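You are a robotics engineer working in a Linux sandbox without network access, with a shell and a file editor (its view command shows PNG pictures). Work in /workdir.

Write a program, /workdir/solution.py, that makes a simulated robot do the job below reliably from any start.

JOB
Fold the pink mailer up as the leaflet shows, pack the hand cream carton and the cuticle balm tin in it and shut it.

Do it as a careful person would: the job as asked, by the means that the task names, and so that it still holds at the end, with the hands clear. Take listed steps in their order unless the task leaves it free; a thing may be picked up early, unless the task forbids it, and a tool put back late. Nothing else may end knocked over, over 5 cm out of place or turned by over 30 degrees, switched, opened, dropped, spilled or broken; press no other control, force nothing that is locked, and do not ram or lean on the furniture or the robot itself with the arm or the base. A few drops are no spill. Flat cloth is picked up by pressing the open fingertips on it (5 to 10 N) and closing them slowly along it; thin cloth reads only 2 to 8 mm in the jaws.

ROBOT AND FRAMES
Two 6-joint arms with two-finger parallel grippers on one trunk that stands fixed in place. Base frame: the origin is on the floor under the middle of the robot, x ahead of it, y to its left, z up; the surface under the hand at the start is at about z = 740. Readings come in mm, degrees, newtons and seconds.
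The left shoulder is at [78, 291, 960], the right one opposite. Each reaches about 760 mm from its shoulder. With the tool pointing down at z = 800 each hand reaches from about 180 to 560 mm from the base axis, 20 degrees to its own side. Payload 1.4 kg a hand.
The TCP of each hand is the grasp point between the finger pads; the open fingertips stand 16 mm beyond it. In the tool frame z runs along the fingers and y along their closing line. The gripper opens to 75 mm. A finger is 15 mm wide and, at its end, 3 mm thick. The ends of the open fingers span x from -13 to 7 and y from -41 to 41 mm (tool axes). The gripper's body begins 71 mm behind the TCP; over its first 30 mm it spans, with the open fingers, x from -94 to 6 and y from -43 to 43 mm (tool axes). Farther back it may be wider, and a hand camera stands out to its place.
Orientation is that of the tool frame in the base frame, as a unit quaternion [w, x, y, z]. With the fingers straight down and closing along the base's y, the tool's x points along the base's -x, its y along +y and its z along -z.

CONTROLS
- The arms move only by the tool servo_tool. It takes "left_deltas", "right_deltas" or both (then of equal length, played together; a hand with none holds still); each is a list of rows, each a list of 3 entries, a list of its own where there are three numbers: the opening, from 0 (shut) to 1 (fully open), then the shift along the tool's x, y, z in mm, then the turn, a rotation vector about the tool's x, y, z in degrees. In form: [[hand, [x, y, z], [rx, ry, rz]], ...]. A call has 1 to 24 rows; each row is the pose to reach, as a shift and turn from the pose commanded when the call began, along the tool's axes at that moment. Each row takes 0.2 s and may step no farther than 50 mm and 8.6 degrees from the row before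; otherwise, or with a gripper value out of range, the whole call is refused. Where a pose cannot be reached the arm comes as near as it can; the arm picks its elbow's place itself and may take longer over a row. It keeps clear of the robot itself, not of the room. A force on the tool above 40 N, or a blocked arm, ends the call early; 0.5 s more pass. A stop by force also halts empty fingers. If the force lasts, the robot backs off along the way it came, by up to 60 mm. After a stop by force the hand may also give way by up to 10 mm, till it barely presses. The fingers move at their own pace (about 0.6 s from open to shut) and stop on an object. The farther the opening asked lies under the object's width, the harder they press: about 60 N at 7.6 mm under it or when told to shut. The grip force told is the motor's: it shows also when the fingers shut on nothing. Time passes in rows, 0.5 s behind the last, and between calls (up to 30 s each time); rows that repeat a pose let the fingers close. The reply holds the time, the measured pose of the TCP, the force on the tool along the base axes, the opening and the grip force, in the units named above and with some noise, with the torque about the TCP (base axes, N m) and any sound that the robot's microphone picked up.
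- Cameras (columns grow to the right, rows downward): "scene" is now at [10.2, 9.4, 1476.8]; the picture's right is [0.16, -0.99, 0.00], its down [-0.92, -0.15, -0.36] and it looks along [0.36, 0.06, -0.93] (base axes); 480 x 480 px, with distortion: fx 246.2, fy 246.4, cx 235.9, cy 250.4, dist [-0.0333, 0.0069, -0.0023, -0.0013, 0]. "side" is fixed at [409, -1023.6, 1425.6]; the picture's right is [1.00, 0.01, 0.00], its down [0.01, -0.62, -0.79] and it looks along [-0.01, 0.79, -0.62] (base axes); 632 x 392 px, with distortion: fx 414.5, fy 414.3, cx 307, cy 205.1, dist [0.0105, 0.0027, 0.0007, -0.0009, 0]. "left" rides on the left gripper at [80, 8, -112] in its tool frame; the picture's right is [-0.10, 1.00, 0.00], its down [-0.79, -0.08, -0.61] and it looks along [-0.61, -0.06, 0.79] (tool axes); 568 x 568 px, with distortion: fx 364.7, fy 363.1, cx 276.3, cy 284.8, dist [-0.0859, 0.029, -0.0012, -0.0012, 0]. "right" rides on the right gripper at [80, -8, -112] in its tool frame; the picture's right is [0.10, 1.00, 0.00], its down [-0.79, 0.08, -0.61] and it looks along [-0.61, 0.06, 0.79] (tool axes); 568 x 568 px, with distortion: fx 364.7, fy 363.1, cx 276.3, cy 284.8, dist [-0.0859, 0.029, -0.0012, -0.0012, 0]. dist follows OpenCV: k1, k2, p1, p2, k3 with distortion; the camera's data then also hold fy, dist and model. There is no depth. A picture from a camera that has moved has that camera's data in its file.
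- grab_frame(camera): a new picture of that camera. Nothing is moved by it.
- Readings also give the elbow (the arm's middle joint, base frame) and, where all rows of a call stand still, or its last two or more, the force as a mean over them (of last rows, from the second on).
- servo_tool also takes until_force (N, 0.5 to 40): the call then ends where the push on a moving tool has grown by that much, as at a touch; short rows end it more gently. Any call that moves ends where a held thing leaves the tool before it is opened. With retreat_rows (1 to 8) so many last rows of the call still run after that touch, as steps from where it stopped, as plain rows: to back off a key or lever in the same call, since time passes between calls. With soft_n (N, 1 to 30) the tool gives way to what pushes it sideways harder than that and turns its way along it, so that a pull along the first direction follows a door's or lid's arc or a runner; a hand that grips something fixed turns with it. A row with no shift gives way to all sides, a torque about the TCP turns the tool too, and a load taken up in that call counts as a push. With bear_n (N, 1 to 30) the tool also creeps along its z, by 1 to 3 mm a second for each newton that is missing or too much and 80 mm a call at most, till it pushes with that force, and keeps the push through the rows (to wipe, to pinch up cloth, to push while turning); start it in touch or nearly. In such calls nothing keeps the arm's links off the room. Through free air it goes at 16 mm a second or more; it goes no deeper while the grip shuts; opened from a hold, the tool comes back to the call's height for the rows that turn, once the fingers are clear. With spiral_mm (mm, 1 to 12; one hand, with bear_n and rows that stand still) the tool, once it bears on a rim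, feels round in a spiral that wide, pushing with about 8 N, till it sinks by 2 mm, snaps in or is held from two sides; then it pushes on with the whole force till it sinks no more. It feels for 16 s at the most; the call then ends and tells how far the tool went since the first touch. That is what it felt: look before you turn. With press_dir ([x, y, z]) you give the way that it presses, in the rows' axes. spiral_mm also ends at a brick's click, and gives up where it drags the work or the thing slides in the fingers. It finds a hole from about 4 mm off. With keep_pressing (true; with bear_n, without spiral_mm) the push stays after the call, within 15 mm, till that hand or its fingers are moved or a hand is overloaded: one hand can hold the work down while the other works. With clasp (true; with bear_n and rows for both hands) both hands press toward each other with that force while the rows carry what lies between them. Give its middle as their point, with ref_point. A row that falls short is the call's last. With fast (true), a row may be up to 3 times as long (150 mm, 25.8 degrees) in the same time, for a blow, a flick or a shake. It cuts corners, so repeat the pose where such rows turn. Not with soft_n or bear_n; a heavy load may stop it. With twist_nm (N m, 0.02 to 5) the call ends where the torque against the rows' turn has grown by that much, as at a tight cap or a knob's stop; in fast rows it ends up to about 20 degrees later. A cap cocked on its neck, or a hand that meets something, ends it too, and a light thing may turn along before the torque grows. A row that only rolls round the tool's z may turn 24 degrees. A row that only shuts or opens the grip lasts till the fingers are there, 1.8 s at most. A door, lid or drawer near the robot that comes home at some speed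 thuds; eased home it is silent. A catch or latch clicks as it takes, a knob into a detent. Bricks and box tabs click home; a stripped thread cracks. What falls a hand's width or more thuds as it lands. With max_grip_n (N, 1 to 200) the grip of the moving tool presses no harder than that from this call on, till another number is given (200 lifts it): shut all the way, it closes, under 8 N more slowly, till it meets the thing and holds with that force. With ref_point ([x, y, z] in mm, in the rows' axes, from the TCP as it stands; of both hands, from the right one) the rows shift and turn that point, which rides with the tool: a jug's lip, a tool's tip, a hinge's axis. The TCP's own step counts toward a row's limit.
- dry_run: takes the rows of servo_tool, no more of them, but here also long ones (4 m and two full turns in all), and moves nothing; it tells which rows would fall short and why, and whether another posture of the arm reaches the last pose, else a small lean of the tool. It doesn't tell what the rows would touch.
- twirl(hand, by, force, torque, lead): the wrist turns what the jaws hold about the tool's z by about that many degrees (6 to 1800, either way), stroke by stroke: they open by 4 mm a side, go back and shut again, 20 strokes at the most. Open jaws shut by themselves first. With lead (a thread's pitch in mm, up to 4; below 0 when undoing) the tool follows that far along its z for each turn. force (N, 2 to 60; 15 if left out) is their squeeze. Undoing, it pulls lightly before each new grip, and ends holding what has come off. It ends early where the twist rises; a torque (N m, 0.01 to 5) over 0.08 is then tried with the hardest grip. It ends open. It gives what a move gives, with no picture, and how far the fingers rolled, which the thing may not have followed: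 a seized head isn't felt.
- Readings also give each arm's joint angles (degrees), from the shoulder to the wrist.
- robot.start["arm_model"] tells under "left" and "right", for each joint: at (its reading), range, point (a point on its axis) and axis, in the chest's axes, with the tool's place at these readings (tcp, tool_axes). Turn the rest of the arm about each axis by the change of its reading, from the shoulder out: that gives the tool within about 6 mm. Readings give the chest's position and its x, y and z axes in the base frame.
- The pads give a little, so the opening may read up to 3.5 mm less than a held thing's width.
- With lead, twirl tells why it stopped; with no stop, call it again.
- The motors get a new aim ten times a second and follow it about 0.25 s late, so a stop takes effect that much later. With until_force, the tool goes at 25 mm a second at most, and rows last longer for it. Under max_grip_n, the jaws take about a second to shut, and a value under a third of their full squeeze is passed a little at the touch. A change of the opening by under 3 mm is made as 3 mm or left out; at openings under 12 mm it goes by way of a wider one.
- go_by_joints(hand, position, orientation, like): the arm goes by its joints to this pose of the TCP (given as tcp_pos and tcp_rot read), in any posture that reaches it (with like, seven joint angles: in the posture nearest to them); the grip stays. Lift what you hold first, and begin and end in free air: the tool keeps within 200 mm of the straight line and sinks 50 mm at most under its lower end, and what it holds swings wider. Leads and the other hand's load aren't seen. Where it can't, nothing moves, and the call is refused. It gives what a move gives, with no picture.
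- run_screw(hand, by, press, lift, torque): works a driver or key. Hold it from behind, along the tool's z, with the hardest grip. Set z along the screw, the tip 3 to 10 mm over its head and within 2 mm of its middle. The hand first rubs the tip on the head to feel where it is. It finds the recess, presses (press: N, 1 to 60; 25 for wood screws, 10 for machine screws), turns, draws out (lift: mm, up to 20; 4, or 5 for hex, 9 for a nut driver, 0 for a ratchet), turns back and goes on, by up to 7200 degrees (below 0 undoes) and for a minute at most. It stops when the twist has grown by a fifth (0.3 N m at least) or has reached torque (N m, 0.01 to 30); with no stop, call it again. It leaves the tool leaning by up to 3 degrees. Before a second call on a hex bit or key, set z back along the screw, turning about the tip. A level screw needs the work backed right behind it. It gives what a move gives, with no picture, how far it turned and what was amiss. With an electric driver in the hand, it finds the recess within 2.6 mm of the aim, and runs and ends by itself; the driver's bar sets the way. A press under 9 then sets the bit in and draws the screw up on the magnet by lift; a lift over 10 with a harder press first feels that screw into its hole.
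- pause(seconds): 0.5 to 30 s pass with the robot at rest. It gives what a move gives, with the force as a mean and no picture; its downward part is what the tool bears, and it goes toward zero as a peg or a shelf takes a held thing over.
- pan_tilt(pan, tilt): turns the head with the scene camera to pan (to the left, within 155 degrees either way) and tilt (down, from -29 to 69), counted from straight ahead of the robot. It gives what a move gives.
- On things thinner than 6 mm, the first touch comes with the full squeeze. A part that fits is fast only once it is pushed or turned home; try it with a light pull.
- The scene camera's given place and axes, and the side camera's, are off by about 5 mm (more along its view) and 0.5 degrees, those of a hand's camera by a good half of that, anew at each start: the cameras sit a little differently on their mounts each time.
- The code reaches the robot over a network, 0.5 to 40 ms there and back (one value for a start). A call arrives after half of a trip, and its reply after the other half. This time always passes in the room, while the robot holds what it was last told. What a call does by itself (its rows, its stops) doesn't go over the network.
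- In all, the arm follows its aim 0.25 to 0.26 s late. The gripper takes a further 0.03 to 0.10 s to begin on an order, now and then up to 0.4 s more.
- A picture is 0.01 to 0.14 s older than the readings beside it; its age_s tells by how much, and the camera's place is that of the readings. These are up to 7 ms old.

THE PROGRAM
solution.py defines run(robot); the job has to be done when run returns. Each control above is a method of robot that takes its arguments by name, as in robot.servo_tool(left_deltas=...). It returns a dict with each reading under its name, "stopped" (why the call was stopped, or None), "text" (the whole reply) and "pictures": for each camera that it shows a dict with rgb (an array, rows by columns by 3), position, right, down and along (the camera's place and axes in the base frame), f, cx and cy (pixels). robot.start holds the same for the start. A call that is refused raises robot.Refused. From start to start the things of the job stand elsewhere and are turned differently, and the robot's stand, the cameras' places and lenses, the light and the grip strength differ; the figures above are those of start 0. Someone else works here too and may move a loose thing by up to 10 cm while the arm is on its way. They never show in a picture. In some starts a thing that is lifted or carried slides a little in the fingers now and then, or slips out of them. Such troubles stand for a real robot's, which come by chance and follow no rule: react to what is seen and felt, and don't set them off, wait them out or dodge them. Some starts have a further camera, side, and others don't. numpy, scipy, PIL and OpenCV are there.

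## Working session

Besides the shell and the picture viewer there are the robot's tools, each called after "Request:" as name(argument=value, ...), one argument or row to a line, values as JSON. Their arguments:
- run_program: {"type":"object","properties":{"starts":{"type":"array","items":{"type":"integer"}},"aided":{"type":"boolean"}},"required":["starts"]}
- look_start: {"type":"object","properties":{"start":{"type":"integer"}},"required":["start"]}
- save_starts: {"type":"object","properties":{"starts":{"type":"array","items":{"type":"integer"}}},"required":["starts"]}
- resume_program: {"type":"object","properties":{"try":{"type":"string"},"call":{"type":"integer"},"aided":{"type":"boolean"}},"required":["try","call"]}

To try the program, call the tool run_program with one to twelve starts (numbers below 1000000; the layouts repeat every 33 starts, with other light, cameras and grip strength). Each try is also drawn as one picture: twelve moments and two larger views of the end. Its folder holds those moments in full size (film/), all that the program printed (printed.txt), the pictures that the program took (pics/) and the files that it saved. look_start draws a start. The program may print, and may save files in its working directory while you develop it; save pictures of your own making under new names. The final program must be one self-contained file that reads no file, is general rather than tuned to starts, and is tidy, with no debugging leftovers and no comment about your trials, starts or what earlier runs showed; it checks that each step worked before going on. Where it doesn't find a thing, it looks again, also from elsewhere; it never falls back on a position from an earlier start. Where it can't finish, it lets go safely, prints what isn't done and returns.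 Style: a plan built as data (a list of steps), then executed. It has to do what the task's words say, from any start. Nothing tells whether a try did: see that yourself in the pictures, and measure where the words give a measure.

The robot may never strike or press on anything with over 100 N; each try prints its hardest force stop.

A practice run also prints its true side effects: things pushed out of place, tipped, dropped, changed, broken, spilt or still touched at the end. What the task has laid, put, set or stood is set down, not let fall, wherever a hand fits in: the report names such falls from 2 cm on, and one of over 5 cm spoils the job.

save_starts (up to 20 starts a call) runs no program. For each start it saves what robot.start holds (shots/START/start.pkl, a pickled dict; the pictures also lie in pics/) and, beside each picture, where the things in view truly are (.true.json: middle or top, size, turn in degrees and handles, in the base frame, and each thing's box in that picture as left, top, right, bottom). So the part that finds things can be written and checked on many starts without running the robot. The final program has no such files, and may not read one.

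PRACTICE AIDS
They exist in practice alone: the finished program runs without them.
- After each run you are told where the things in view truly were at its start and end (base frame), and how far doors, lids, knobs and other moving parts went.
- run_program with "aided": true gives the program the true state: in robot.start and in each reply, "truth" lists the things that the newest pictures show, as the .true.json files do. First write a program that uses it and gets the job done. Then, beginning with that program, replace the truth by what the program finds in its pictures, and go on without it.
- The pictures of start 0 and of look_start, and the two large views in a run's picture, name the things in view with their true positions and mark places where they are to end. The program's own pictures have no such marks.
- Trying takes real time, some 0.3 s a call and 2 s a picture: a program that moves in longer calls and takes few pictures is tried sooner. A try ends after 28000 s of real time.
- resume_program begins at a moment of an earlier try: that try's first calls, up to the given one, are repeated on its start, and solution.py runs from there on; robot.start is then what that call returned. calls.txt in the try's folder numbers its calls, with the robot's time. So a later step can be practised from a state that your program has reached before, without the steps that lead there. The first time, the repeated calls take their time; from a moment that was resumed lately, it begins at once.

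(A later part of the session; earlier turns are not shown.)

```bash
cd /workdir && cat src/e_vision.py src/f_things.py src/g_eyes.py
```

```text
# =============================================================================================================== vision

CELL, MAP_CORNER, MAP_SIZE = 4.0, np.array([0.0, -900.0]), (250, 450)     # a map of the table; its rows run along x
HAND_SLACK, SCENE_SLACK = np.r_[.7, .7, .7, 1, 1, 1], np.r_[1, 1, 1, .5, .5, .5]


def to_cells(p):
    return ((np.asarray(p)[..., :2] - MAP_CORNER) / CELL)[..., ::-1]


def map_points(z=TABLE):
    x, y = np.indices(MAP_SIZE) * CELL + MAP_CORNER[:, None, None]
    return np.stack([x, y, np.full(MAP_SIZE, z)], -1)


def sample(image, pixels, outside=np.nan):
    x, y = np.float32(pixels[..., 0]), np.float32(pixels[..., 1])
    return cv2.remap(image, x, y, cv2.INTER_LINEAR, borderValue=(outside,) * 4)


def nudged(place, by):
    return place[0] + by[:3], from_rotvec(by[3:] / LEVER) @ place[1]


class View:
    """A picture and its camera's place, which may be off by about `slack`."""

    def __init__(self, picture, place, slack):
        self.place, self.slack = place, np.array(slack, float)
        self.focal = np.array([picture['f'], picture.get('fy', picture['f'])])
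        self.centre, self.dist = np.array([picture['cx'], picture['cy']]), np.array(picture.get('dist', [0.0] * 5))
        self.rgb = cv2.GaussianBlur(np.float32(picture['rgb']), (0, 0), .8)
        red, green, blue = np.moveaxis(self.rgb, -1, 0)
        self.light = (red + green + blue) / 3
        self.lit = self.light > .45 * np.percentile(self.light, 85)      # the hands are dark
        pink = (red + blue - 2 * green) / (3 * self.light + 150)
        pink = (pink - np.clip(np.percentile(pink[self.lit], 15) + .005, -.04, .005)) / .1
        glare = np.clip((blue - 195) / 50, 0, 1) * np.clip((red - 235) / 15, 0, 1)      # card burns out to white
        self.pink = np.float32(pink + .6 * glare)
        self.card = np.float32(np.where(pink > .5, 1, np.where(self.lit & (glare < .7), -1, 0)))
        warmth, verdure = np.log((red + 20) / (blue + 20)), np.log((green + 20) / (red + 20))
        wood = (self.card < 0) & (warmth > np.percentile(warmth[self.card < 0], 93) - .2)
        cool = np.median(warmth[wood]) - warmth
        self.wood = np.float32((self.card < 0) & (np.abs(cool) < .18) & (self.light > .7 * np.median(self.light[wood])))
        self.pale, self.gold = np.clip(cool / .12 - 1, 0, 1) * (pink < .5), np.clip(-cool / .15 - 1, 0, 1)
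        self.teal = np.clip((verdure - np.median(verdure[wood]) - .23) / .08, 0, 1)

    def project(self, points, place=None):
        at, look = place or self.place
        seen = (points - at) @ look
        x, y = (seen[..., i] / np.maximum(seen[..., 2], 1e-3) for i in (0, 1))
        k1, k2, p1, p2, k3 = self.dist
        r2 = np.minimum(x * x + y * y, 3.0)
        gain = 1 + r2 * (k1 + r2 * (k2 + r2 * k3))
        return self.centre + self.focal * np.stack([x * gain + 2 * p1 * x * y + p2 * (r2 + 2 * x * x),
                                                    y * gain + 2 * p2 * x * y + p1 * (r2 + 2 * y * y)], -1)

    def rays(self, pixels, place=None):
        matrix = np.array([[self.focal[0], 0, self.centre[0]], [0, self.focal[1], self.centre[1]], [0, 0, 1]])
        flat = cv2.undistortPoints(np.reshape(pixels, (-1, 1, 2)).astype(float), matrix, self.dist).reshape(-1, 2)
        return np.c_[flat, np.ones(len(flat))] @ (place or self.place)[1].T

    def shadow(self, points):
        """The places on the table that these points hide."""
        at = self.place[0]
        return at + (points - at) * ((TABLE - at[2]) / np.minimum(points[:, 2:] - at[2], -20))

    def from_above(self, image, z=TABLE):
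        return sample(image, self.project(map_points(z)), 0)


def outline_map(view, state):
    """The cells of the table's map that the mailer covers in this view."""
    covered = np.zeros(MAP_SIZE, np.float32)
    for corners in panel_corners(state):
        cv2.fillPoly(covered, [np.int32(to_cells(view.shadow(corners)) * 8)], 1, shift=3)
    return covered


def search_mailer(view, state, turns):
    """The pose, anywhere on the table and turned by one of `turns`, that covers the pink in the view best."""
    seen = view.from_above(view.card)
    for tried in (turns, (-3, 0, 3), (-1.5, 0, 1.5)):
        found = []
        for by in tried:
            turned = np.r_[state[:2], state[2] + by, state[3:]]
            covered = outline_map(view, turned)
            x, y, w, h = cv2.boundingRect(np.uint8(covered))
            scores = cv2.matchTemplate(np.pad(seen, 30), covered[y:y + h, x:x + w], cv2.TM_CCORR)
            _, score, _, (column, row) = cv2.minMaxLoc(scores)
            turned[:2] += CELL * np.array([row - 30 - y, column - 30 - x])
            found.append((score / covered.sum(), score, turned))
        share, _, state = max(found, key=lambda f: f[1])
    return state, share


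Rim = namedtuple('Rim', 'points index normal kind pixels weight', defaults=(None, None))
OUTLINE, CUT, SHADE = range(3)      # an edge shows against the table, as a line of bare card, or as a change of shade


def visible_rim(state, view, place, chosen=RIM):
    """The points of the panels' edges that a view should show."""
    frames, index, (at, look) = panel_frames(state), chosen[:, 4].astype(int), place
    points, normal = np.c_[chosen[:, :2], np.full(len(chosen), CARD / 2)], np.c_[chosen[:, 2:4], np.zeros(len(chosen))]
    where = placed(frames, points, index)
    pixels, depth = view.project(where, place), (where - at) @ look[:, 2]
    along, out, up = (view.project(placed(frames, points + d, index), place) - pixels
                      for d in (np.cross(UP, normal), normal, UP * CARD))
    scale = np.linalg.norm(along, axis=1)
    across = np.c_[along[:, 1], -along[:, 0]] / (scale[:, None] + 1e-9)
    across *= np.sign((out * across).sum(1))[:, None]
    band = (up * across).sum(1)
    facing = np.sign(((at - where) * (placed(frames, points + UP, index) - where)).sum(1))
    size = np.array(view.light.shape[::-1])
    keep = (depth > 30) & ((pixels > 4) & (pixels < size - 4)).all(1) & (scale * depth / view.focal[0] > .3)
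    points, index, across, band, facing, cut, where, pixels, depth = (
        a[keep] for a in (points, index, across, band, facing, chosen[:, 5] > 0, where, pixels, depth))
    if not keep.any():
        return Rim(points, index, across, index)
    rays = np.vstack([where - at] + [view.rays(pixels + across * k, place) for k in (2.5, 6)])
    before, *beside = first_hit(frames, at, rays, np.tile(index, 3)).reshape(3, -1)
    behind = np.minimum(*beside)
    kind = np.where(np.isinf(behind), OUTLINE, np.where(cut & (-band * facing > .7), CUT, SHADE))
    points[:, 2] += np.where(kind == CUT, 0, np.where(cut, facing, np.sign(band))) * CARD / 2
    keep = (before > 1 - 1 / depth) & (behind > depth + 8)
    return Rim(points[keep], index[keep], across[keep], kind[keep])


def match_rim(state, view, place, reach, chosen=RIM):
    """The visible rim, with the edges that the picture has within `reach` pixels of it."""
    rim = visible_rim(state, view, place, chosen)
    if not len(rim.index):
        return rim._replace(pixels=rim.normal, weight=np.zeros(0))
    pixels = view.project(placed(panel_frames(state), rim.points, rim.index), place)
    steps = np.arange(-reach - 3, reach + 3.1, .5)
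    lines = pixels[:, None] + rim.normal[:, None] * steps[None, :, None]
    pink, light, card = (sample(image, lines) for image in (view.pink, view.light, view.card))
    outline = (pink[:, 3:-9] - pink[:, 9:-3]) / .35 * (light[:, 9:-3] > .4 * light[:, 3:-9])
    flanks = np.minimum(pink[:, :-12], pink[:, 12:])
    cut = (flanks - pink[:, 6:-6]) / .12 * (flanks > .5)
    shade = np.abs(light[:, 3:-9] - light[:, 9:-3]) / (2 * light[:, 6:-6] + 1) / .025 * (flanks > .5)
    strength = np.nan_to_num(np.choose(rim.kind[:, None], [outline, cut, shade]))
    steps, rows = steps[6:-6], np.arange(len(pixels))
    best = np.clip((strength * (1 - .4 * (steps / reach) ** 2)).argmax(1), 1, len(steps) - 2)
    low, peak, high = (strength[rows, best + k] for k in (-1, 0, 1))
    offset = steps[best] + .5 * np.clip(.5 * (low - high) / np.minimum(low - 2 * peak + high, -1e-6), -1, 1)
    hidden = (np.abs(np.nan_to_num(card[:, reach * 2:-reach * 2])) < .5).mean(1) > .4
    weight = np.where(peak > 1, np.array([1, .7, .25])[rim.kind], np.where(hidden, np.nan, 0))
    return rim._replace(pixels=pixels + rim.normal * offset[:, None], weight=weight)


Fit = namedtuple('Fit', 'state places information matched share')


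def fit_mailer(state, slack, views, reaches=(14, 9, 5, 3, 3)):
    """Move the mailer (each of its numbers by about `slack`) and the cameras till its edges lie on the pictures'."""
    size = len(state)
    first, slack = np.r_[state, np.zeros(6 * len(views))], np.concatenate([slack] + [view.slack for view in views])
    now, free = first.copy(), np.flatnonzero(slack)

    def places(y):
        return [nudged(view.place, by) for view, by in zip(views, y[size:].reshape(-1, 6))]

    def misses(y, rims):
        frames = panel_frames(y)
        return np.concatenate([((view.project(placed(frames, rim.points, rim.index), place) - rim.pixels)
                                * rim.normal).sum(1) for view, place, rim in zip(views, places(y), rims)])

    for reach in reaches:
        rims = [match_rim(now, view, place, max(2, round(reach * view.focal[0] / 365)))
                for view, place in zip(views, places(now))]
        miss, found = misses(now, rims), np.concatenate([rim.weight for rim in rims])
        jac = np.array([(misses(now + .01 * np.eye(len(now))[k], rims) - miss) / .01 for k in free]).T
        step = np.zeros(len(free))
        for _ in range(5):
            weight = np.nan_to_num(found) / (1 + ((miss + jac @ step) * 5 / reach) ** 2) / (reach / 2) ** 2
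            information = jac.T @ (jac * weight[:, None])
            step = -np.linalg.solve(information + np.diag(slack[free] ** -2),
                                    jac.T @ (weight * miss) + (now - first)[free] / slack[free] ** 2)
        now[free] += step
    good = (found > 0) & (np.abs(miss + jac @ step) < 1.5)
    return Fit(now[:size], places(now), information, int(good.sum()), good.sum() / max(1, np.isfinite(found).sum()))


def carried_by(name):
    """The indices of a panel and of all that hang on it."""
    return [list(PANELS).index(name)] + [i for n, p in PANELS.items() if p.parent == name for i in carried_by(n)]


def search_crease(state, views, name, angles):
    """Of these angles of a crease, the one that the views bear out best, with a slight liking for the expected one."""
    chosen, scores = RIM[np.isin(RIM[:, 4], carried_by(name))], []
    seen = [view.from_above(view.card) for view in views]
    for angle in angles:
        tried, score = changed(state, {name: angle}), -abs(angle - state[SLOT[name]]) / 30
        for view, card in zip(views, seen):
            rim = match_rim(tried, view, view.place, 3, chosen)
            score += np.nansum(np.where(rim.weight == 0, -.3, rim.weight)) + (outline_map(view, tried) * card).sum() / 8
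        scores.append(score)
    return angles[int(np.argmax(scores))]


Sighting = namedtuple('Sighting', 'hand posture mount camera information')


def calibrate_arms(arms, sightings, first):
    """Fit both arms' calibrations to sightings of the blank, which lies near the pose `first`; gives its pose."""
    size, pose = len(CAL_MEAN), first.copy()
    for sweep in range(5):
        normal, blank = np.diag(np.r_[CAL_SIGMA, CAL_SIGMA, 5, 5, .8] ** -2), frame_at(pose)
        right = -normal @ np.concatenate([arms[hand].cal - CAL_MEAN for hand in HANDS] + [pose - first])
        for seen in sightings:
            (at, look), change = arms[seen.hand].camera(*seen.posture, seen.mount)
            seen_at, seen_look = blank.point(*seen.camera[0]), blank.axes @ seen.camera[1]
            error = np.r_[at - seen_at, LEVER * to_rotvec(look @ seen_look.T)]
            jac, start = np.zeros((6, len(right))), HANDS.index(seen.hand) * size
            jac[:, start:start + size] = change
            jac[:2, -3:-1] = -np.eye(2)
            jac[:, -1] = -np.radians(np.r_[np.cross(UP, seen_at - blank.origin), 0, 0, LEVER])
            wobble = change[:, :6] * [.1, .05, .05, .1, .15, .15]
            spread = np.linalg.inv(seen.information + 1e-3 * np.eye(6)) + wobble @ wobble.T + .1 * np.eye(6)
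            weight = np.linalg.inv(spread)
            weight /= 1 + (error @ weight @ error / 20 if sweep > 1 else 0)
            normal += jac.T @ weight @ jac
            right -= jac.T @ weight @ error
        step = np.linalg.solve(normal, right)
        for i, hand in enumerate(HANDS):
            arms[hand].cal = arms[hand].cal + step[i * size:(i + 1) * size]
        pose += step[-3:]
    return pose


# ===================================================================================================== bench and things

Thing = namedtuple('Thing', 'name outline height width mark u')      # u is where it goes in the box
CARTON = Thing('hand cream carton', tuple(mirrored([(45, -18), (45, 18)])), 20, 36, 'teal', -33)
TIN = Thing('cuticle balm tin', tuple((24.5 * cos(a), 24.5 * sin(a)) for a in range(0, 360, 15)), 18, 49, 'gold', 25)


def search_thing(view, bench, thing, pose, radius, floor=0):
    """The pose within `radius` at which the view shows the thing best, and how well (1 at best)."""
    mark = getattr(view, thing.mark)
    evidence = np.float32(np.where(view.lit, 2 * np.maximum(view.pale, mark) - 1, mark - (view.pink > .3)))
    top, at = TABLE + floor + thing.height, view.place[0]
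    for radius, cell, turns in ((radius, 3, range(0, 180, 10)), (9, 1, range(-9, 10))):
        half, margin = int(radius / cell), int(85 / cell)
        x, y = (np.indices((2 * (half + margin) + 1,) * 2) - half - margin) * cell + pose[:2, None, None]
        points = np.stack([x, y, np.full(x.shape, top)], -1)
        pixels, places = view.project(points), points[margin:-margin, margin:-margin]
        on_bench = bench.room(places) + bench.room(places + [40, 0, 0]) > 0      # the robot may hide the near edge
        seen, marked, found = sample(evidence, pixels, 0), sample(mark, pixels, 0), []
        for yaw in pose[2] + np.array(turns if thing is CARTON else [0]):
            corners = thing.outline @ turn(UP, yaw)[:2, :2].T
            foot = corners + (at[:2] - pose[:2] - corners) * thing.height / (at[2] - TABLE - floor)
            hull = cv2.convexHull(np.int32((np.r_[corners, foot][:, ::-1] / cell + margin) * 16))
            inside = cv2.fillConvexPoly(np.zeros((2 * margin + 1,) * 2, np.uint8), hull, 255, cv2.LINE_AA, 4) / 255
            ring = cv2.dilate(inside, cv2.getStructuringElement(cv2.MORPH_ELLIPSE, (18 // cell + 1,) * 2)) - inside
            shape = cv2.matchTemplate(seen, np.float32(inside / inside.sum() - ring / ring.sum()) / 2, cv2.TM_CCORR)
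            colour = cv2.matchTemplate(marked, np.float32(inside / inside.sum()), cv2.TM_CCORR)
            _, score, _, (column, row) = cv2.minMaxLoc(shape * np.clip(colour / .04, 0, 1) * on_bench)
            found.append((score, np.r_[pose[:2] + cell * np.array([row - half, column - half]), yaw]))
        score, pose = max(found, key=lambda f: f[0])
    return pose, score


def search_bench(view, bench, thing):
    return search_thing(view, bench, thing, np.r_[450, 0, 0], 650)


def read_map(chart, points, outside):
    return sample(chart, to_cells(points).reshape(-1, *np.shape(points)[-2:-1] or [1], 2), outside).squeeze()


class Bench:
    """The bench top as the scene camera shows it: where it ends and where something else stands on it."""

    def __init__(self, view, state):
        blank = outline_map(view, state) > 0
        card = blank | (view.from_above(view.card) > .5)
        wood = view.from_above(view.wood) > .5
        _, parts = cv2.connectedComponents(cv2.morphologyEx(np.uint8(wood | card), cv2.MORPH_OPEN, np.ones((5, 5))))
        bare = parts == np.bincount(parts[blank], minlength=2)[1:].argmax() + 1
        wood = cv2.morphologyEx(np.uint8(bare & wood), cv2.MORPH_OPEN, np.ones((5, 5)))
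        top = cv2.fillConvexPoly(np.zeros(MAP_SIZE, np.uint8), cv2.convexHull(cv2.findNonZero(wood)), 1)
        free = cv2.morphologyEx(np.uint8(bare | (top == 0)), cv2.MORPH_CLOSE, np.ones((23, 23))) & top
        taken = cv2.morphologyEx(top & ~free, cv2.MORPH_OPEN, np.ones((13, 13)))
        self.room_map = CELL * cv2.distanceTransform(free, cv2.DIST_L2, 5)
        self.gap_map = CELL * cv2.distanceTransform(1 - taken, cv2.DIST_L2, 5)
        self.edge = MAP_CORNER[0] + CELL * top[:, int(to_cells([0, 0])[0])].argmax()

    def room(self, points):
        """How far these points lie inside the bare part of the top."""
        return read_map(self.room_map, points, 0)

    def gap(self, points):
        """How far these points lie from whatever else stands on the top."""
        return read_map(self.gap_map, points, 999)


# ============================================================================================================== looking

PARKED = {hand: np.array([290, -SIDE[hand] * 520, 975.0]) for hand in HANDS}
MIDDLE = (0, 78, 0)                                 # of the flat blank


def calibration_poses(arm, blank, count):
    """Postures as unlike each other as can be, from which the hand's camera sees the flat blank well."""
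    random, found = np.random.default_rng(0), []
    for roll, side, lean, far, *target in random.uniform([-105, -50, -15, 210, -70, 10], [105, 50, 45, 300, 70, 130],
                                                         (40 * count, 6)):
        target = blank.point(*target, 0)
        out = arm.outward(target)
        tool = turn(out, side) @ arm.radial(target, lean) @ turn(UP, roll)
        sight = tool @ [-.61, 0, .79]
        tip = target - far * sight - tool @ [80, 0, -128]
        if sight[2] < -.55 and (tip + HAND_HULL @ tool.T)[:, 2].min() > TABLE + 70 and clear_of_plate(tip, tool, 25):
            q = arm.solve(tip, tool)
            if q is not None and q[2] > 45 and q[3] < 84 and abs(q[5]) < 112:
                found.append((q, tip, tool))
    joints, chosen = np.array([q for q, _, _ in found]) * [3, 2, 2, 1, 1, .5], [0]
    while len(chosen) < min(count, len(found)):
        chosen.append(int(np.linalg.norm(joints[:, None] - joints[chosen], axis=2).min(1).argmax()))
    return [found[k][1:] for k in sorted(chosen, key=lambda k: found[k][0][5])]


class Job:
    """Takes the pictures, and keeps what they have shown: the bench, the mailer's state and the things' poses."""

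    def __init__(self, robot):
        self.bot, self.tries = Bot(robot), Counter()
        self.state = self.seen = self.scene_place = self.bench = self.lead = self.depth = self.doubted = None
        self.things, self.packed, self.lid_home = {}, set(), False
        self.moved, self.fixed = set(), set()

    @property
    def box(self):
        return frame_at(self.state)

    def angle(self, name):
        return self.state[SLOT[name]]

    def expect(self, angles):
        """Note where creases should come to rest; the next look seeks them over their whole range."""
        self.state = changed(self.state, angles)
        self.moved |= set(angles)

    def fix(self, angles):
        """Note creases that are held at these angles from now on."""
        self.state, self.seen = changed(self.state, angles), changed(self.seen, angles)
        self.fixed |= set(angles)

    def picture(self, camera):
        return self.bot.call('grab_frame', camera=camera)['pictures'][camera]

    def mount(self, hand, picture):
        (tcp, tool), (at, look) = read_pose(self.bot.readings, hand), read_camera(picture)
        return (at - tcp) @ tool, tool.T @ look

    def view(self, camera):
        picture = self.picture(camera)
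        if camera == 'scene':
            return View(picture, self.scene_place or read_camera(picture), SCENE_SLACK)
        place = self.bot.arm[camera].camera(*self.bot.posture(camera), self.mount(camera, picture))[0]
        return View(picture, place, HAND_SLACK)

    def park(self, hands=HANDS):
        """Take the hands out to the sides, where they hide nothing from the scene camera."""
        self.bot.move({hand: [self.bot.via(hand, PARKED[hand], self.bot.arm[hand].radial(PARKED[hand], 10), 75)]
                       for hand in hands}, step=45)

    def find_blank(self):
        view = self.view('scene')
        flat, _ = search_mailer(view, np.r_[420, 0, 0, np.zeros(len(CREASES))], range(0, 360, 6))
        fit = fit_mailer(flat, np.r_[10, 10, 4, np.zeros(len(CREASES))], [view])
        if fit.share < .6:
            raise Trouble('the flat blank is not in sight')
        return fit.state, view

    def sight_blank(self, hand, state, reach):
        """Where the hand's camera is, as the flat blank tells it."""
        picture, blank = self.picture(hand), frame_at(state)
        posture, mount = self.bot.posture(hand), self.mount(hand, picture)
        view = View(picture, self.bot.arm[hand].camera(*posture, mount)[0], np.full(6, reach / 3))
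        fit = fit_mailer(state, np.zeros(len(state)), [view], np.geomspace(reach, 3, 6))
        at, look = fit.places[0]
        if fit.share > .6 and fit.matched > 40:
            return Sighting(hand, posture, mount, (blank.local(at), blank.axes.T @ look), fit.information)

    def calibrate(self):
        """Learn where the hands and the cameras truly are, from many views of the flat blank."""
        self.scene_place = None
        self.bot.call('pan_tilt', pan=0, tilt=66)
        self.park()
        first, _ = self.find_blank()
        state, sightings = first.copy(), []
        for hand in HANDS:
            self.bot.arm[hand].cal = CAL_MEAN.copy()
            for k, (tip, tool) in enumerate(calibration_poses(self.bot.arm[hand], frame_at(first), 14)):
                with suppress(Trouble):
                    self.bot.move({hand: [Way(tip, tool, free=True)]}, step=45)
                seen = self.sight_blank(hand, state, 40 if k < 4 else 20)
                if seen:
                    sightings.append(seen)
                    state[:3] = calibrate_arms(self.bot.arm, sightings, first[:3])
            self.park([hand])
        last, view = self.find_blank()
        if length(last[:2] - first[:2]) > 2.5 or abs(wrap(last[2] - first[2])) > 1:
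            raise Trouble('the blank has been moved')
        if min(sum(seen.hand == hand for seen in sightings) for hand in HANDS) < 8:
            raise Trouble('too few views show the blank')
        view.slack = np.r_[6, 6, 8, 3, 3, 3]
        view.place = self.scene_place = fit_mailer(state, np.zeros(len(state)), [view]).places[0]
        self.state, self.seen, self.bench = state, state.copy(), Bench(view, state)
        self.depth = max(390, self.bench.edge + 100)
        self.lead = 'left' if 80 < state[2] % 360 < 260 else 'right'
        for thing in (CARTON, TIN):
            pose, score = search_bench(view, self.bench, thing)
            if score > .45:
                self.things[thing.name] = pose

    def lookout(self, hand):
        """Where a hand's camera sees the whole mailer, aslant from its own side."""
        corners = np.vstack(panel_corners(self.state))[:, :2]
        centre = np.r_[(corners.min(0) + corners.max(0)) / 2, TABLE]
        tip = np.array([np.clip(centre[0] - 75, 270, 420), centre[1] - SIDE[hand] * 225, TABLE + 200])
        out = unit((tip - centre) * [1, 1, 0])
        return self.bot.via(hand, tip, tool_axes(-out * sin(28) - UP * cos(28), out), 75)

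    def fitted(self, state, views, shift=6):
        slack = np.r_[shift, shift, shift / 3, [0 if name in self.fixed else 10 if name in self.moved else 3
                                                 for name in CREASES]]
        fit = fit_mailer(state, slack, views)
        return fit._replace(state=np.r_[fit.state[:3], np.maximum(fit.state[3:], 0)])

    def look(self):
        """Bring the mailer's state up to date from both hands' cameras and the scene camera."""
        self.bot.move({hand: [self.lookout(hand)] for hand in HANDS}, step=40, grip=200)
        views = [self.view(camera) for camera in (*HANDS, 'scene')]
        self.bot.restart()
        self.interpret(views)

    def look_again(self):
        """Seek the mailer all over the bench, with every folded crease in doubt, and look from where it is found."""
        self.park()
        self.state = search_mailer(self.view('scene'), self.state, range(-180, 180, 6))[0]
        self.moved |= {name for name in CREASES if self.angle(name) > 5}
        self.look()

    def best_fit(self, guess, views):
        sought = search_mailer(views[-1], guess, range(-30, 31, 6))[0]
        fit = max((self.fitted(state, views) for state in (guess, sought)), key=lambda fit: fit.matched)
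        state = fit.state
        for name in (name for name in CREASES if name in self.moved - self.fixed):
            state = changed(state, {name: search_crease(state, views, name, np.arange(0, 121, 5))})
        return max(fit, self.fitted(state, views), key=lambda fit: fit.matched)

    def interpret(self, views):
        """Begin from the state that is expected; if that fits badly, from the one seen last, or from halfway."""
        fits = []
        for part in (0, 1, .5):
            if not any(fit.share > .75 for fit in fits):
                fits.append(self.best_fit(self.state + part * (self.seen - self.state), views))
        fit = max(fits, key=lambda fit: fit.matched * fit.share)
        if fit.share < .55:
            raise Trouble('the mailer is not seen as expected')
        self.state, self.seen, self.moved = fit.state, fit.state.copy(), set()

    def refine(self, hand):
        """Check from close by that the mailer lies where it was seen, and take its pose from there. Where a whole
        look has borne out a pose that a close view failed to show, that pose stands."""
        view = self.view(hand)
        view.slack = 2.5 * HAND_SLACK
        fit = fit_mailer(self.state, np.r_[2.5, 2.5, .8, np.where(self.state[3:] > 5, 5, .5)], [view])
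        if fit.share > .45:
            self.state, view.place = np.r_[fit.state[:3], self.state[3:]], fit.places[0]
        elif self.doubted is None or length(self.doubted - self.state[:2]) > 5:
            self.doubted = self.state[:2].copy()
            raise Trouble('the mailer is not where it was seen')
        return view
```

```bash
cd /workdir && cat src/h_blank.py src/i_tray.py
```

```text
# ======================================================================================================= the flat blank

DRAG_SPOTS = mirrored([(116, -88), (116, 88), (125, 0), (190, 0), (106, 183)]) + [(0, 255)]


def press(point, tool, force):
    """Waypoints that set the shut fingertips gently on a point and bear down on it."""
    return [Way(point + 27 * UP, tool, 0), Way(point + 9 * UP, rows=5), Way(point, rows=4), Way(push=-force * UP)]


def let_up(bot, hand, by):
    tip, tool = bot.aim[hand]
    return [Way(push=NO_PUSH), Way(tip - tool[:, 2] * by)]


def rise(bot, hand, by):
    """Waypoints that stop pushing where the fingertips have got to, and lift them."""
    tip = np.r_[bot.tip(hand)[0][:2], bot.aim[hand][0][2]]
    return [Way(tip, push=NO_PUSH), Way(tip + by * UP)]


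def across(tool, towards):
    """The fingers' closing line, in the sense that points along `towards`."""
    return tool[:, 1] * np.sign(tool[:, 1] @ towards)


class Crease(Frame):
    """Axes under a crease: along it towards the robot, out into its flap, and up."""

    def __init__(self, box, at, out):
        out = box.vector(*out, 0)
        along = np.cross(out, UP)
        super().__init__(box.point(*at, 0), np.c_[-np.sign(along[0]) * along, out, UP])

    def leaning(self, lean, back):
        """The tool, leaning out over the flap and back towards the robot."""
        return tool_axes(-self.vector(sin(back), sin(lean) * cos(back), cos(lean) * cos(back)), self.axes[:, 0])

    def ray(self, angle):
        return self.vector(0, cos(angle), sin(angle))

    def under(self, angle, radius, push=0, tool=None):
        """The fingertips against the flap's outer face when it stands at that angle."""
        inward = self.ray(angle + 90)
        return Way(self.point(0, 0, CARD / 2) + radius * self.ray(angle) - 4 * inward, tool, 0, push * inward)


def sideways_pose(job):
    """The blank before the robot with its front wall towards the lead hand, as the long walls are folded."""
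    k = SIDE[job.lead]
    return np.array([job.depth, -k * 65, job.state[2] + wrap(90 - 92 * k - job.state[2])])


def off_pose(job, goal):
    error = goal - job.state[:3]
    return max(abs(error[0]) / 22, abs(error[1]) / 35, abs(error[2]) / 7)


def drag_path(now, goal, turning):
    """Frames of the blank as its middle goes straight to its goal, and beyond it as the hands give and slip."""
    first, last, by = frame_at(now).point(*MIDDLE), frame_at(goal).point(*MIDDLE), (goal[2] - now[2]) * turning
    parts = np.linspace(0, 1.12 + 20 / (length(last - first) + 2.3 * abs(by) + 15), 21)
    turns = [turn(UP, now[2] + by * t) for t in parts]
    return [Frame(first + t * (last - first) - axes @ MIDDLE, axes) for t, axes in zip(parts, turns)]


def plan_drag(job, goal):
    """The spots for the two fingertips that take the blank farthest along its path, and that part of the path."""
    arms, outline = job.bot.arm, np.c_[RIM[::4, :2], np.zeros(len(RIM[::4]))]
    for turning in (1, .5, 0):
        path = drag_path(job.state[:3], goal, turning)
        gaps = [job.bench.gap(frame.origin + outline @ frame.axes.T).min() for frame in path]
        if min(gaps) >= min(gaps[0] - 3, 15) or length(path[0].point(*MIDDLE) - path[-1].point(*MIDDLE)) < 25:
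            break
    tracks = {spot: np.array([frame.point(*spot, CARD) for frame in path]) for spot in DRAG_SPOTS}
    usable, wrists, plans = {}, {}, []
    for (spot, track), hand in product(tracks.items(), HANDS):
        tools = np.array([arms[hand].radial(p) for p in track])
        reached = [230 < arms[hand].reach(p) < 570 and p[0] > 235 and clear_of_plate(p, tool, 8)
                   for p, tool in zip(track, tools)]
        usable[spot, hand] = (job.bench.room(track) > 15) & reached
        wrists[spot, hand] = track + tools @ WRIST
    for left, right in product(DRAG_SPOTS, repeat=2):
        fine = (usable[left, 'left'] & usable[right, 'right'] & (tracks[left][:, 1] - tracks[right][:, 1] > 120)
                & (np.linalg.norm(wrists[left, 'left'] - wrists[right, 'right'], axis=1) > 175))
        count = int(np.cumprod(fine).sum())
        if count > 2 and length(np.subtract(left, right)) > 200:
            strain = max(abs(arms[hand].reach(p) - 350) for hand, spot in zip(HANDS, (left, right))
                         for p in tracks[spot][:count])
            plans.append((count - strain / 150, left, right, count))
    if not plans:
        raise Trouble('the hands cannot take the blank along')
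    _, left, right, count = max(plans)
    return {'left': tracks[left][:count], 'right': tracks[right][:count]}, path[count - 1]


def drag_blank(job, force=7):
    """Slide and turn the blank under two fingertips."""
    bot = job.bot
    tracks, end = plan_drag(job, sideways_pose(job))
    tools = {hand: bot.arm[hand].radial(tracks[hand][0]) for hand in HANDS}
    bot.move({hand: [bot.via(hand, tracks[hand][0] + 70 * UP, tools[hand])] for hand in HANDS})
    job.refine(min(HANDS, key=lambda hand: bot.arm[hand].reach(tracks[hand][0])))
    paths = {hand: press(tracks[hand][0], tools[hand], force) for hand in HANDS}
    for hand, track in tracks.items():
        track = track[np.linspace(0, len(track) - 1, 2 + len(track) // 3).round().astype(int)]
        pushes = [force * (.6 * step / (length(step) + 1) - UP) for step in np.diff(track, axis=0)]
        paths[hand] += [Way(push=pushes[0])] + [Way(p, bot.arm[hand].radial(p), push=push)
                                                for p, push in zip(track[1:], pushes)]
    bot.move(paths, step=15)
    moved = np.r_[end.origin[:2] - job.state[:2], wrap(bearing(end.axes[:, 0]) - job.state[2])]
    job.state[:3] += moved / 1.25
    bot.move({hand: rise(bot, hand, 50) for hand in HANDS})


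def lift_flap(job, hand, name, at, span, back=0, again=41):
    """Raise a flat flap: one finger stands behind its crease, the other grips its edge, and the hand rolls.
    A flap that is already a little raised is rolled by `again` and held, with the jaws kept from shutting on it."""
    bot, out = job.bot, PANELS[name].outward
    crease = Crease(job.box, at, out)
    tool = crease.leaning(2, back)
    bot.move({hand: [bot.via(hand, crease.point(0, 30, 120), tool, 75), Way(crease.point(0, 30, 50), tool)]})
    job.refine(hand)
    crease = Crease(job.box, at, out)

    def way(behind, z, angle, gap, width, push=None, rows=1):
        tool = crease.leaning(-angle, max(back, (angle - 8) * .3))
        return Way(crease.point(0, -behind, z) + across(tool, crease.ray(0)) * gap / 2, tool, width, push, rows)

    def rolled(angle, width, push=None, rows=1):
        return way(7, 3, angle, span + 7 * cos(angle), width, push, rows)

    wide = min(75, span + 12.5)
    bot.move({hand: [way(9, 7, -2, wide, wide)]})
    bot.settle(hand)
    bot.move({hand: [way(9, 2, -2, wide, wide), Way(push=-14 * UP)]})
    first = job.angle(name)
    roll, grip, rest = (again, span - 6, 8) if first > 7 else (41, 0, 0)
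    job.expect({name: first + 15})
    bot.move({hand: [way(8, 2, -2, span + 8, grip, rows=3), way(7, 2, -2, span + 7, grip, -20 * UP, 2),
                     rolled(10, grip), rolled(.6 * roll, grip), rolled(roll, grip)] + [Way()] * rest}, step=18, grip=18)
    bot.move({hand: [rolled(roll, 75, rows=3), Way(push=NO_PUSH), way(-3, 50, roll / 2, span + 7, 75),
                     Way(crease.point(0, 50, 120), crease.leaning(2, max(back, 8)))]})


def lift_front(job):
    lift_flap(job, job.lead, 'front', (-35 * SIDE[job.lead], -WALL), 62.5)


def lift_tuck(job):
    lift_flap(job, OTHER[job.lead], 'tuck', (-20 * SIDE[job.lead], TUCK), 56)


def raise_back(job, top=76):
    """Pinch the tuck flap and swing the lid up by it, pulling it straight so that only the back wall's crease gives."""
    bot, lead, hand = job.bot, job.lead, OTHER[job.lead]
    first, flap = job.angle('back'), job.angle('tuck')
    back = Crease(job.box, (0, WALL), (0, 1))
    tool = back.leaning(-42, 8)

    def pinch(angle, tuck, width, force=0, out=0, rows=1):
        state = changed(job.state, {'back': angle, 'lid': job.angle('lid') + 8 * force, 'tuck': tuck})
        frame = panel_frames(state)['tuck']
        tip = frame.point(-25 * SIDE[lead], TUCK + 36, CARD / 2 + max(0, width / 2 - 9)) + out * back.ray(angle)
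        return Way(tip, back.leaning(90 - max(36, angle + tuck), 20), width,
                   force * (2 * back.ray(angle) + 1.5 * back.ray(angle + 90)), rows)

    start = pinch(first, flap, 38, out=50)
    bot.move({lead: [bot.via(lead, back.point(0, -75, 100), tool)],
              hand: [bot.via(hand, start.tip + 70 * UP, start.tool)]})
    job.refine(lead)
    back = Crease(job.box, (0, WALL), (0, 1))
    bot.move({lead: press(back.point(10, -35, CARD), tool, 14), hand: [pinch(first, flap, 38, out=45)]})
    bot.settle(hand)
    bot.move({hand: [pinch(first, flap, 38, rows=4), pinch(first, max(flap, 34), 0, rows=5)]}, grip=25)
    job.expect({'back': 42})
    bot.move({hand: [pinch(angle, 30 - angle / 5, 0, 1) for angle in np.linspace(first + 6, top, 8)]}, step=25)
    bot.wait(7)
    bot.move({hand: [pinch(angle, 30 - angle / 5, 0, .3) for angle in np.linspace(top, 48, 3)]
              + [pinch(44, 25, 36, rows=3), pinch(44, 25, 36, out=45)]}, step=25)
    bot.move({lead: let_up(bot, lead, 70)})


def fold_walls(job, over=144):
    """Fold the front and the back wall well past upright and hold them there, as the card springs back."""
    bot, lead, other = job.bot, job.lead, OTHER[job.lead]
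    front = Crease(job.box, (0, -WALL), (0, -1))
    tool, high = front.leaning(-10, 10), np.vstack(panel_corners(job.state))[:, 2].max() - TABLE + 40
    bot.move({lead: [bot.via(lead, front.point(0, 150, 120), front.leaning(35, 5))],
              other: [bot.via(other, front.point(*at, high), tool) for at in ((25, -270), (0, -85))]})
    job.refine(lead)
    front, back = Crease(job.box, (0, -WALL), (0, -1)), Crease(job.box, (0, WALL), (0, 1))
    first = job.angle('front') - 10
    start = front.under(first, 48, tool=front.leaning(52, 5))
    bot.move({lead: [start._replace(tip=start.tip + 45 * front.ray(0))],
              other: press(front.point(-5, -80, CARD), tool, 12)})
    bot.settle(lead)
    job.expect({'front': 83})
    bot.move({lead: [start] + [front.under(a, 48 - max(0, a - 90) / 9, 3 + a / 60, front.leaning(50 + a / 8, 5))
                               for a in np.linspace(first + 15, over, 7)] + [Way(push=-10 * UP)]}, step=20)
    first = job.angle('back') - 12
    start = back.under(first, 46, tool=back.leaning(58, 3))
    bot.move({other: let_up(bot, other, 40) + [bot.via(other, front.point(0, -85, high), tool),
                                               bot.via(other, back.point(0, 190, high), back.leaning(30, 3)),
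                                               Way(back.point(0, 190, 60), start.tool), Way(back.point(0, 110, 30))]})
    job.expect({'back': 80})
    bot.move({other: [start] + [back.under(a, 46, 2 + a / 30, back.leaning(58 - max(0, a - 60) / 6, 5))
                                for a in np.linspace(first + 15, over, 6)] + [back.under(over, 46, 10)]}, step=20)
    bot.wait(9)
    bot.move({hand: [crease.under(a, 46) for a in np.linspace(130, 62, 4)] + [Way(crease.point(0, 110, 70))]
              for hand, crease in ((lead, front), (other, back))}, step=20)


# ============================================================================================================= the tray

# How the tool leans out to the side, and swings towards the front, as an ear or a wing goes round: angle, lean, swing.
EAR_LEAN = {'front': [(0, 40, 55), (50, 45, 40), (100, 55, 20), (160, 55, 15)],
            'back': [(0, 42, 46), (50, 46, 32), (100, 45, 36), (160, 35, 60)]}
WING_LEAN = [(0, 50, 30), (50, 50, 26), (100, 48, 32), (160, 46, 48)]


def facing_pose(job):
    """The box before the robot with its front wall towards it; a little aside if something stands behind an ear."""
    x = job.depth + 36
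    y = sum(35 * k for k in (1, -1) if job.bench.gap(np.array([x + 115, -215 * k, TABLE])) < 10)
    return np.array([x, y, job.state[2] + wrap(270 - job.state[2])])


def plan_carry(job, goal):
    """The hand, and its poses on the front wall, that take the box farthest towards the goal."""
    now, wall, plans = job.state[:3], job.angle('front'), []
    for hand, k, u in product(HANDS, (1, -1), (-45, 45)):
        arm, q, ways = job.bot.arm[hand], None, []
        for t in np.linspace(0, 1, 13):
            box = frame_at(now + (goal - now) * t)
            tip = box.point(u, -WALL - 44 * cos(wall), 2 + 44 * sin(wall))
            tool = box.tool([0, cos(wall), -sin(wall)], [k, 0, 0])
            q = arm.solve(tip, tool, q)
            if q is None or abs(q[5]) > 110 or q[3] > 84 or arm.outward(tip) @ box.vector(0, 1, 0) < -.2:
                break
            ways.append(Way(tip, tool))
        plans.append((len(ways) - (abs(q[5]) / 200 if len(ways) == 13 else 0), hand, ways))
    _, hand, ways = max(plans, key=lambda plan: plan[0])
    if len(ways) < 2:
        raise Trouble('no hand can take the front wall along')
    return hand, ways


def place_box(job):
    (shift_tray if all(side_locked(job, hand) for hand in HANDS) else carry_box)(job)


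def carry_box(job):
    """Slide and turn the box by its front wall."""
    bot, goal = job.bot, facing_pose(job)
    hand, ways = plan_carry(job, goal)
    job.park([OTHER[hand]])
    tip, tool = ways[0][:2]
    bot.move({hand: [bot.via(hand, tip - 100 * tool[:, 2] - job.box.vector(0, 40, 0), tool, 45),
                     bot.via(hand, tip - 60 * tool[:, 2], tool), Way(tip - 30 * tool[:, 2], tool), ways[0],
                     Way(width=0, rows=4)]}, grip=25)
    job.state[:3] += (goal - job.state[:3]) * (len(ways) - 1) / 12
    bot.move({hand: ways[1:]}, step=15)
    tip, tool = ways[-1][:2]
    bot.move({hand: [Way(width=45, rows=2), Way(tip - 45 * tool[:, 2]),
                     bot.via(hand, tip - 100 * tool[:, 2] - job.box.vector(0, 40, 0), tool)]})


def shift_tray(job):
    """Clamp the finished tray by its side walls between the hands' fingertips, and slide it."""
    bot, goal = job.bot, facing_pose(job)

    def beside(hand, pose, off, z=38, force=0, rows=1):
        box, k = frame_at(pose), SIDE[hand]
        tip = box.point(k * (SIDE_WALL + off), 0, z)
        tool = bot.arm[hand].eased(tip, box.tool([-.7 * k, .3, -1], [0, -1, 0]))
        return Way(tip, tool, 0, box.vector(-k * force, 0, 0), rows)

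    bot.move({hand: [beside(hand, job.state, 55, 130)._replace(width=75, free=True)] for hand in HANDS})
    job.refine('left')
    now = job.state[:3].copy()
    bot.move({hand: [beside(hand, now, 50, 110, rows=3), beside(hand, now, 25), beside(hand, now, 4, rows=3),
                     beside(hand, now, 4, force=6, rows=3)] for hand in HANDS})
    job.state[:3] = goal
    bot.move({hand: [beside(hand, pose, 4, force=6) for pose in np.linspace(now, goal, 5)] + [Way(rows=2)]
              + [beside(hand, goal, 4, rows=2), beside(hand, goal, 30, rows=2), beside(hand, goal, 60, 130)]
              for hand in HANDS}, step=15)


def lift_side(job, hand):
    lift_flap(job, hand, f'{hand} inner', (SIDE[hand] * RIDGE, -5), 60, back=24, again=34)


def slanting(box, k, lean, swing):
    """The tool leaning out to side k, swung towards the front."""
    pointing = [-k * sin(lean) * cos(swing), sin(lean) * sin(swing), -cos(lean)]
    return box.tool(pointing, [-k * sin(swing), -cos(swing), 0])


def hold_floor(job, hand):
    """Pin the box down by its floor, leaning away from the other hand and from the lid."""
    bot, k, tool = job.bot, SIDE[hand], job.box.tool([-.58 * SIDE[hand], .6, -1], [0, -1, 0])
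    bot.move({hand: [bot.via(hand, job.box.point(k * 35, -45, 110), tool)]})
    job.refine(hand)
    bot.move({hand: [Way(job.box.point(k * 12, -25, 80), tool, 0, rows=3), Way(job.box.point(-k * 6, -4, 50)),
                     Way(job.box.point(-k * 9, 0, 28), rows=2)]})
    bot.settle(hand)
    bot.move({hand: press(job.box.point(-k * 9, 0, CARD + 2), tool, 12)[1:]})


def let_go(job, hand):
    box, k = job.box, SIDE[hand]
    job.bot.move({hand: rise(job.bot, hand, 35) + [Way(box.point(k * 12, -25, 80)), Way(box.point(k * 60, -70, 130))]})


class Swing:
    """An ear or a wing as it turns about a point of its crease."""

    def __init__(self, job, hand, name, at, leans):
        panel = panel_frames(job.state)[PANELS[name].parent]
        self.arm, self.box, self.k, self.leans = job.bot.arm[hand], job.box, SIDE[hand], np.transpose(leans)
        self.hinge = panel.point(*at, CARD / 2)
        self.out, self.inside = panel.vector(self.k, 0, 0), panel.vector(0, 0, 1)

    def ray(self, angle):
        return self.out * cos(angle) + self.inside * sin(angle)

    def behind(self, angle, radius, push=0, up=0):
        """The shut fingertips behind the flap when it stands at that angle."""
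        tip = self.hinge + radius * self.ray(angle) - 5 * self.ray(angle + 90) + up * UP
        tip[2] = max(tip[2], TABLE + 14.5)
        lean, swing = (np.interp(angle, self.leans[0], column) for column in self.leans[1:])
        return Way(tip, self.arm.eased(tip, slanting(self.box, self.k, lean, swing)), 0, push * self.ray(angle + 90))

    def round(self, radius, over):
        return [self.behind(angle, radius, 1.25 + angle / 85) for angle in np.linspace(25, over, 7)]

    def back(self, radius, over):
        return [self.behind(angle, radius) for angle in np.linspace(over - 25, 80, 3)] + [self.behind(55, radius + 12)]


def fold_ears(job, hand):
    """Fold one side's ears in, well past square, and hold them there."""
    bot, k = job.bot, SIDE[hand]
    hold_floor(job, OTHER[hand])
    for wall, v, over in (('front', -WALL - 17, 133), ('back', WALL + 17, 138)):
        name = f'{hand} {wall} ear'
        if job.angle(name) < EAR_IN:
            ear = Swing(job, hand, name, (k * 90, v), EAR_LEAN[wall])
            bot.move({hand: [ear.behind(0, 80, up=90)._replace(free=True), ear.behind(-6, 67), ear.behind(-20, 44)]})
            job.expect({name: 88, wall: 68})
            bot.move({hand: [ear.behind(0, 38, 1)] + ear.round(38, over)}, step=20)
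            bot.wait(8)
            bot.move({hand: ear.back(38, over) + [ear.behind(35, 70, up=60)]}, step=20)
    bot.move({hand: [job.lookout(hand)]})
    let_go(job, OTHER[hand])


def nudge_walls(job, hand):
    """Push the front and the back wall upright again, as folding the ears has leaned them out."""
    bot, k = job.bot, SIDE[hand]
    hold_floor(job, OTHER[hand])
    box = job.box
    job.expect({'front': 84, 'back': 82})
    bot.move({hand: [bot.via(hand, box.point(k * 150, -110, 110), box.tool([-k * .55, .36, -1], [0, -1, 0]), 0),
                     Way(box.point(k * 65, -115, 60)), Way(box.point(k * 65, -100, 48)),
                     Way(box.point(k * 65, -72, 50), push=box.vector(0, 2, 0), rows=4), Way(rows=2),
                     Way(box.point(k * 65, -95, 50), push=NO_PUSH), Way(box.point(k * 170, -100, 110)),
                     Way(box.point(k * 190, 30, 70), slanting(box, k, 66, 6)),
                     Way(box.point(k * 170, 105, 50)), Way(box.point(k * 75, 105, 38)),
                     Way(box.point(k * 75, 64, 38), push=box.vector(0, -2, 0), rows=5), Way(rows=2),
                     Way(box.point(k * 75, 85, 38), push=NO_PUSH), Way(box.point(k * 170, 85, 50)),
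                     Way(box.point(k * 220, 0, 90)), job.lookout(hand)]}, step=25)
    let_go(job, OTHER[hand])


def inner_bend(job, hand):
    """The angle between a side's outer and inner wall, which two creases share."""
    return job.angle(f'{hand} top') + job.angle(f'{hand} inner')


def raise_side(job, hand, top=91):
    """Pinch the inner wall and swing the outer wall up by it, against the ears."""
    bot, k, outer, inner = job.bot, SIDE[hand], f'{hand} outer', f'{hand} inner'
    hold_floor(job, OTHER[hand])
    side, first, bend = Crease(job.box, (k * SIDE_WALL, 0), (k, 0)), job.angle(outer), inner_bend(job, hand)

    def pinch(angle, bend, width, force=0, out=0, rows=1):
        slope = angle + bend
        tip = (side.point(18, 0, CARD / 2) + 70 * side.ray(angle) + (38 + out) * side.ray(slope)
               + max(0, width / 2 - 9) * (slope < 50) * side.ray(slope + 90))
        return Way(tip, side.leaning(90 - max(36, slope), 28), width,
                   force * (1.5 * side.ray(angle) + 2 * side.ray(angle + 90)), rows)

    start = pinch(first, bend, 38, out=50)
    bot.move({hand: [bot.via(hand, start.tip + 60 * UP, start.tool, 38), start]})
    bot.settle(hand)
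    bot.move({hand: [pinch(first, bend, 38, rows=4), pinch(first, max(bend, 34 - first), 0, rows=5)]}, grip=25)
    job.expect({outer: 55, inner: 25})
    bot.move({hand: [pinch(first + (top - first) * t, bend + (5 - bend) * t ** .7, 0, 1)
                     for t in np.linspace(0, 1, 9)[1:]]}, step=25)
    bot.wait(7)
    bot.move({hand: [pinch(angle, 15, 0, .3) for angle in (80, 65)]
              + [pinch(57, 22, 36, rows=3), pinch(57, 22, 36, out=45), job.lookout(hand)]}, step=25)
    let_go(job, OTHER[hand])


def roll_side(job, hand):
    """Roll an inner wall over the ears and down, and press it till its tabs click into the floor."""
    bot, clicks = job.bot, job.bot.clicks
    try:
        side = roll_over(job, hand)
        seat_tabs(bot, hand, side, clicks)
    finally:
        if bot.clicks > clicks:
            job.fix({f'{hand} top': 86, f'{hand} inner': 94, f'{hand} front ear': 90, f'{hand} back ear': 90})
    bot.move({hand: [Way(push=NO_PUSH), Way(width=45, rows=3), Way(side.point(40, 0, 100)), job.lookout(hand)]})


def side_locked(job, hand):
    return f'{hand} inner' in job.fixed and job.angle(f'{hand} outer') > 80


def roll_over(job, hand):
    """Push an inner wall over and down with one finger, till the fingers straddle the double wall."""
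    bot, k = job.bot, SIDE[hand]
    hold_floor(job, OTHER[hand])
    side = Crease(job.box, (k * SIDE_WALL, 36), (k, 0))
    first, bend = job.angle(f'{hand} outer'), inner_bend(job, hand)
    upright = 92 + max(bend + 5, 48)

    def on_inner(outer, inner, push, off=4):
        """The inner fingertip on the inner wall, with the two walls at these angles to the table."""
        tool, inward = side.leaning(np.interp(inner, [90, 135, 172, 250], [30, 20, 8, 1]), 51), side.ray(inner + 90)
        tip = side.point(0, 0, CARD / 2) + 66 * side.ray(outer) + 46 * side.ray(inner) - off * inward
        width = 62 if inner < 180 else 7 - 50 * cos(inner)
        return Way(tip + across(tool, side.ray(0)) * width / 2, tool, width, push * inward)

    def on_outer(outer, push, off=0):
        """The outer fingertip on the outer wall, with the other finger above the inner wall."""
        way, tool = side.under(outer, 52, push), side.leaning(max(10, 98 - outer), 51)
        return Way(way.tip + off * side.ray(0) - across(tool, side.ray(0)) * 34, tool, 68, way.push)

    if bend < 70:
        approach = [on_inner(first, first + bend, 0, off) for off in (55, 25)]
        rising = [on_inner(first + (92 - first) * t, first + bend + (upright - first - bend) * t, 1 + 2 * t)
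                  for t in (0, .3, .6, 1)]
    else:
        approach = [on_outer(first, 0, off) for off in (45, 20)]
        rising, upright = [on_outer(first + (92 - first) * t, 3 * t) for t in (0, .3, .6, 1)], min(upright - 10, 200)
    bot.move({hand: [bot.via(hand, approach[0].tip + 45 * UP, *approach[0][1:3]), approach[0],
                     approach[1]._replace(rows=2)]})
    bot.settle(hand)
    job.expect({f'{hand} outer': 90, f'{hand} top': 84, f'{hand} inner': 96})
    over = [on_inner(92, inner, 3) for inner in (155, 172, 190, 208) if inner > upright + 5]
    bot.move({hand: rising + over}, step=15)
    bot.move({hand: [on_inner(92, inner, 2)._replace(rows=2) for inner in (225, 240)]
              + [Way(side.point(0, -7, 25), width=18, push=NO_PUSH, rows=4)]}, grip=20)
    let_go(job, OTHER[hand])
    return side


def seat_tabs(bot, hand, side, clicks):
    """Bear on the double wall's ridge with the palm, and squeeze it by turns till the tabs click home."""
    tool = side.leaning(0, 52)
    palm = np.r_[-25 * UP, np.cross(tool @ [.006, 0, -.087], -25 * UP)]
    bot.move({hand: [Way(side.point(0, -4.5, 23), tool, 13, rows=4)]}, grip=25)
    for width in [13] + 8 * [0, 13]:
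        with suppress(Trouble):
            bot.move({hand: [Way(side.point(0, -4, 18), tool, width, palm), Way(rows=6)]}, grip=45)
        if bot.clicks > clicks + 1 and width:
            break
```

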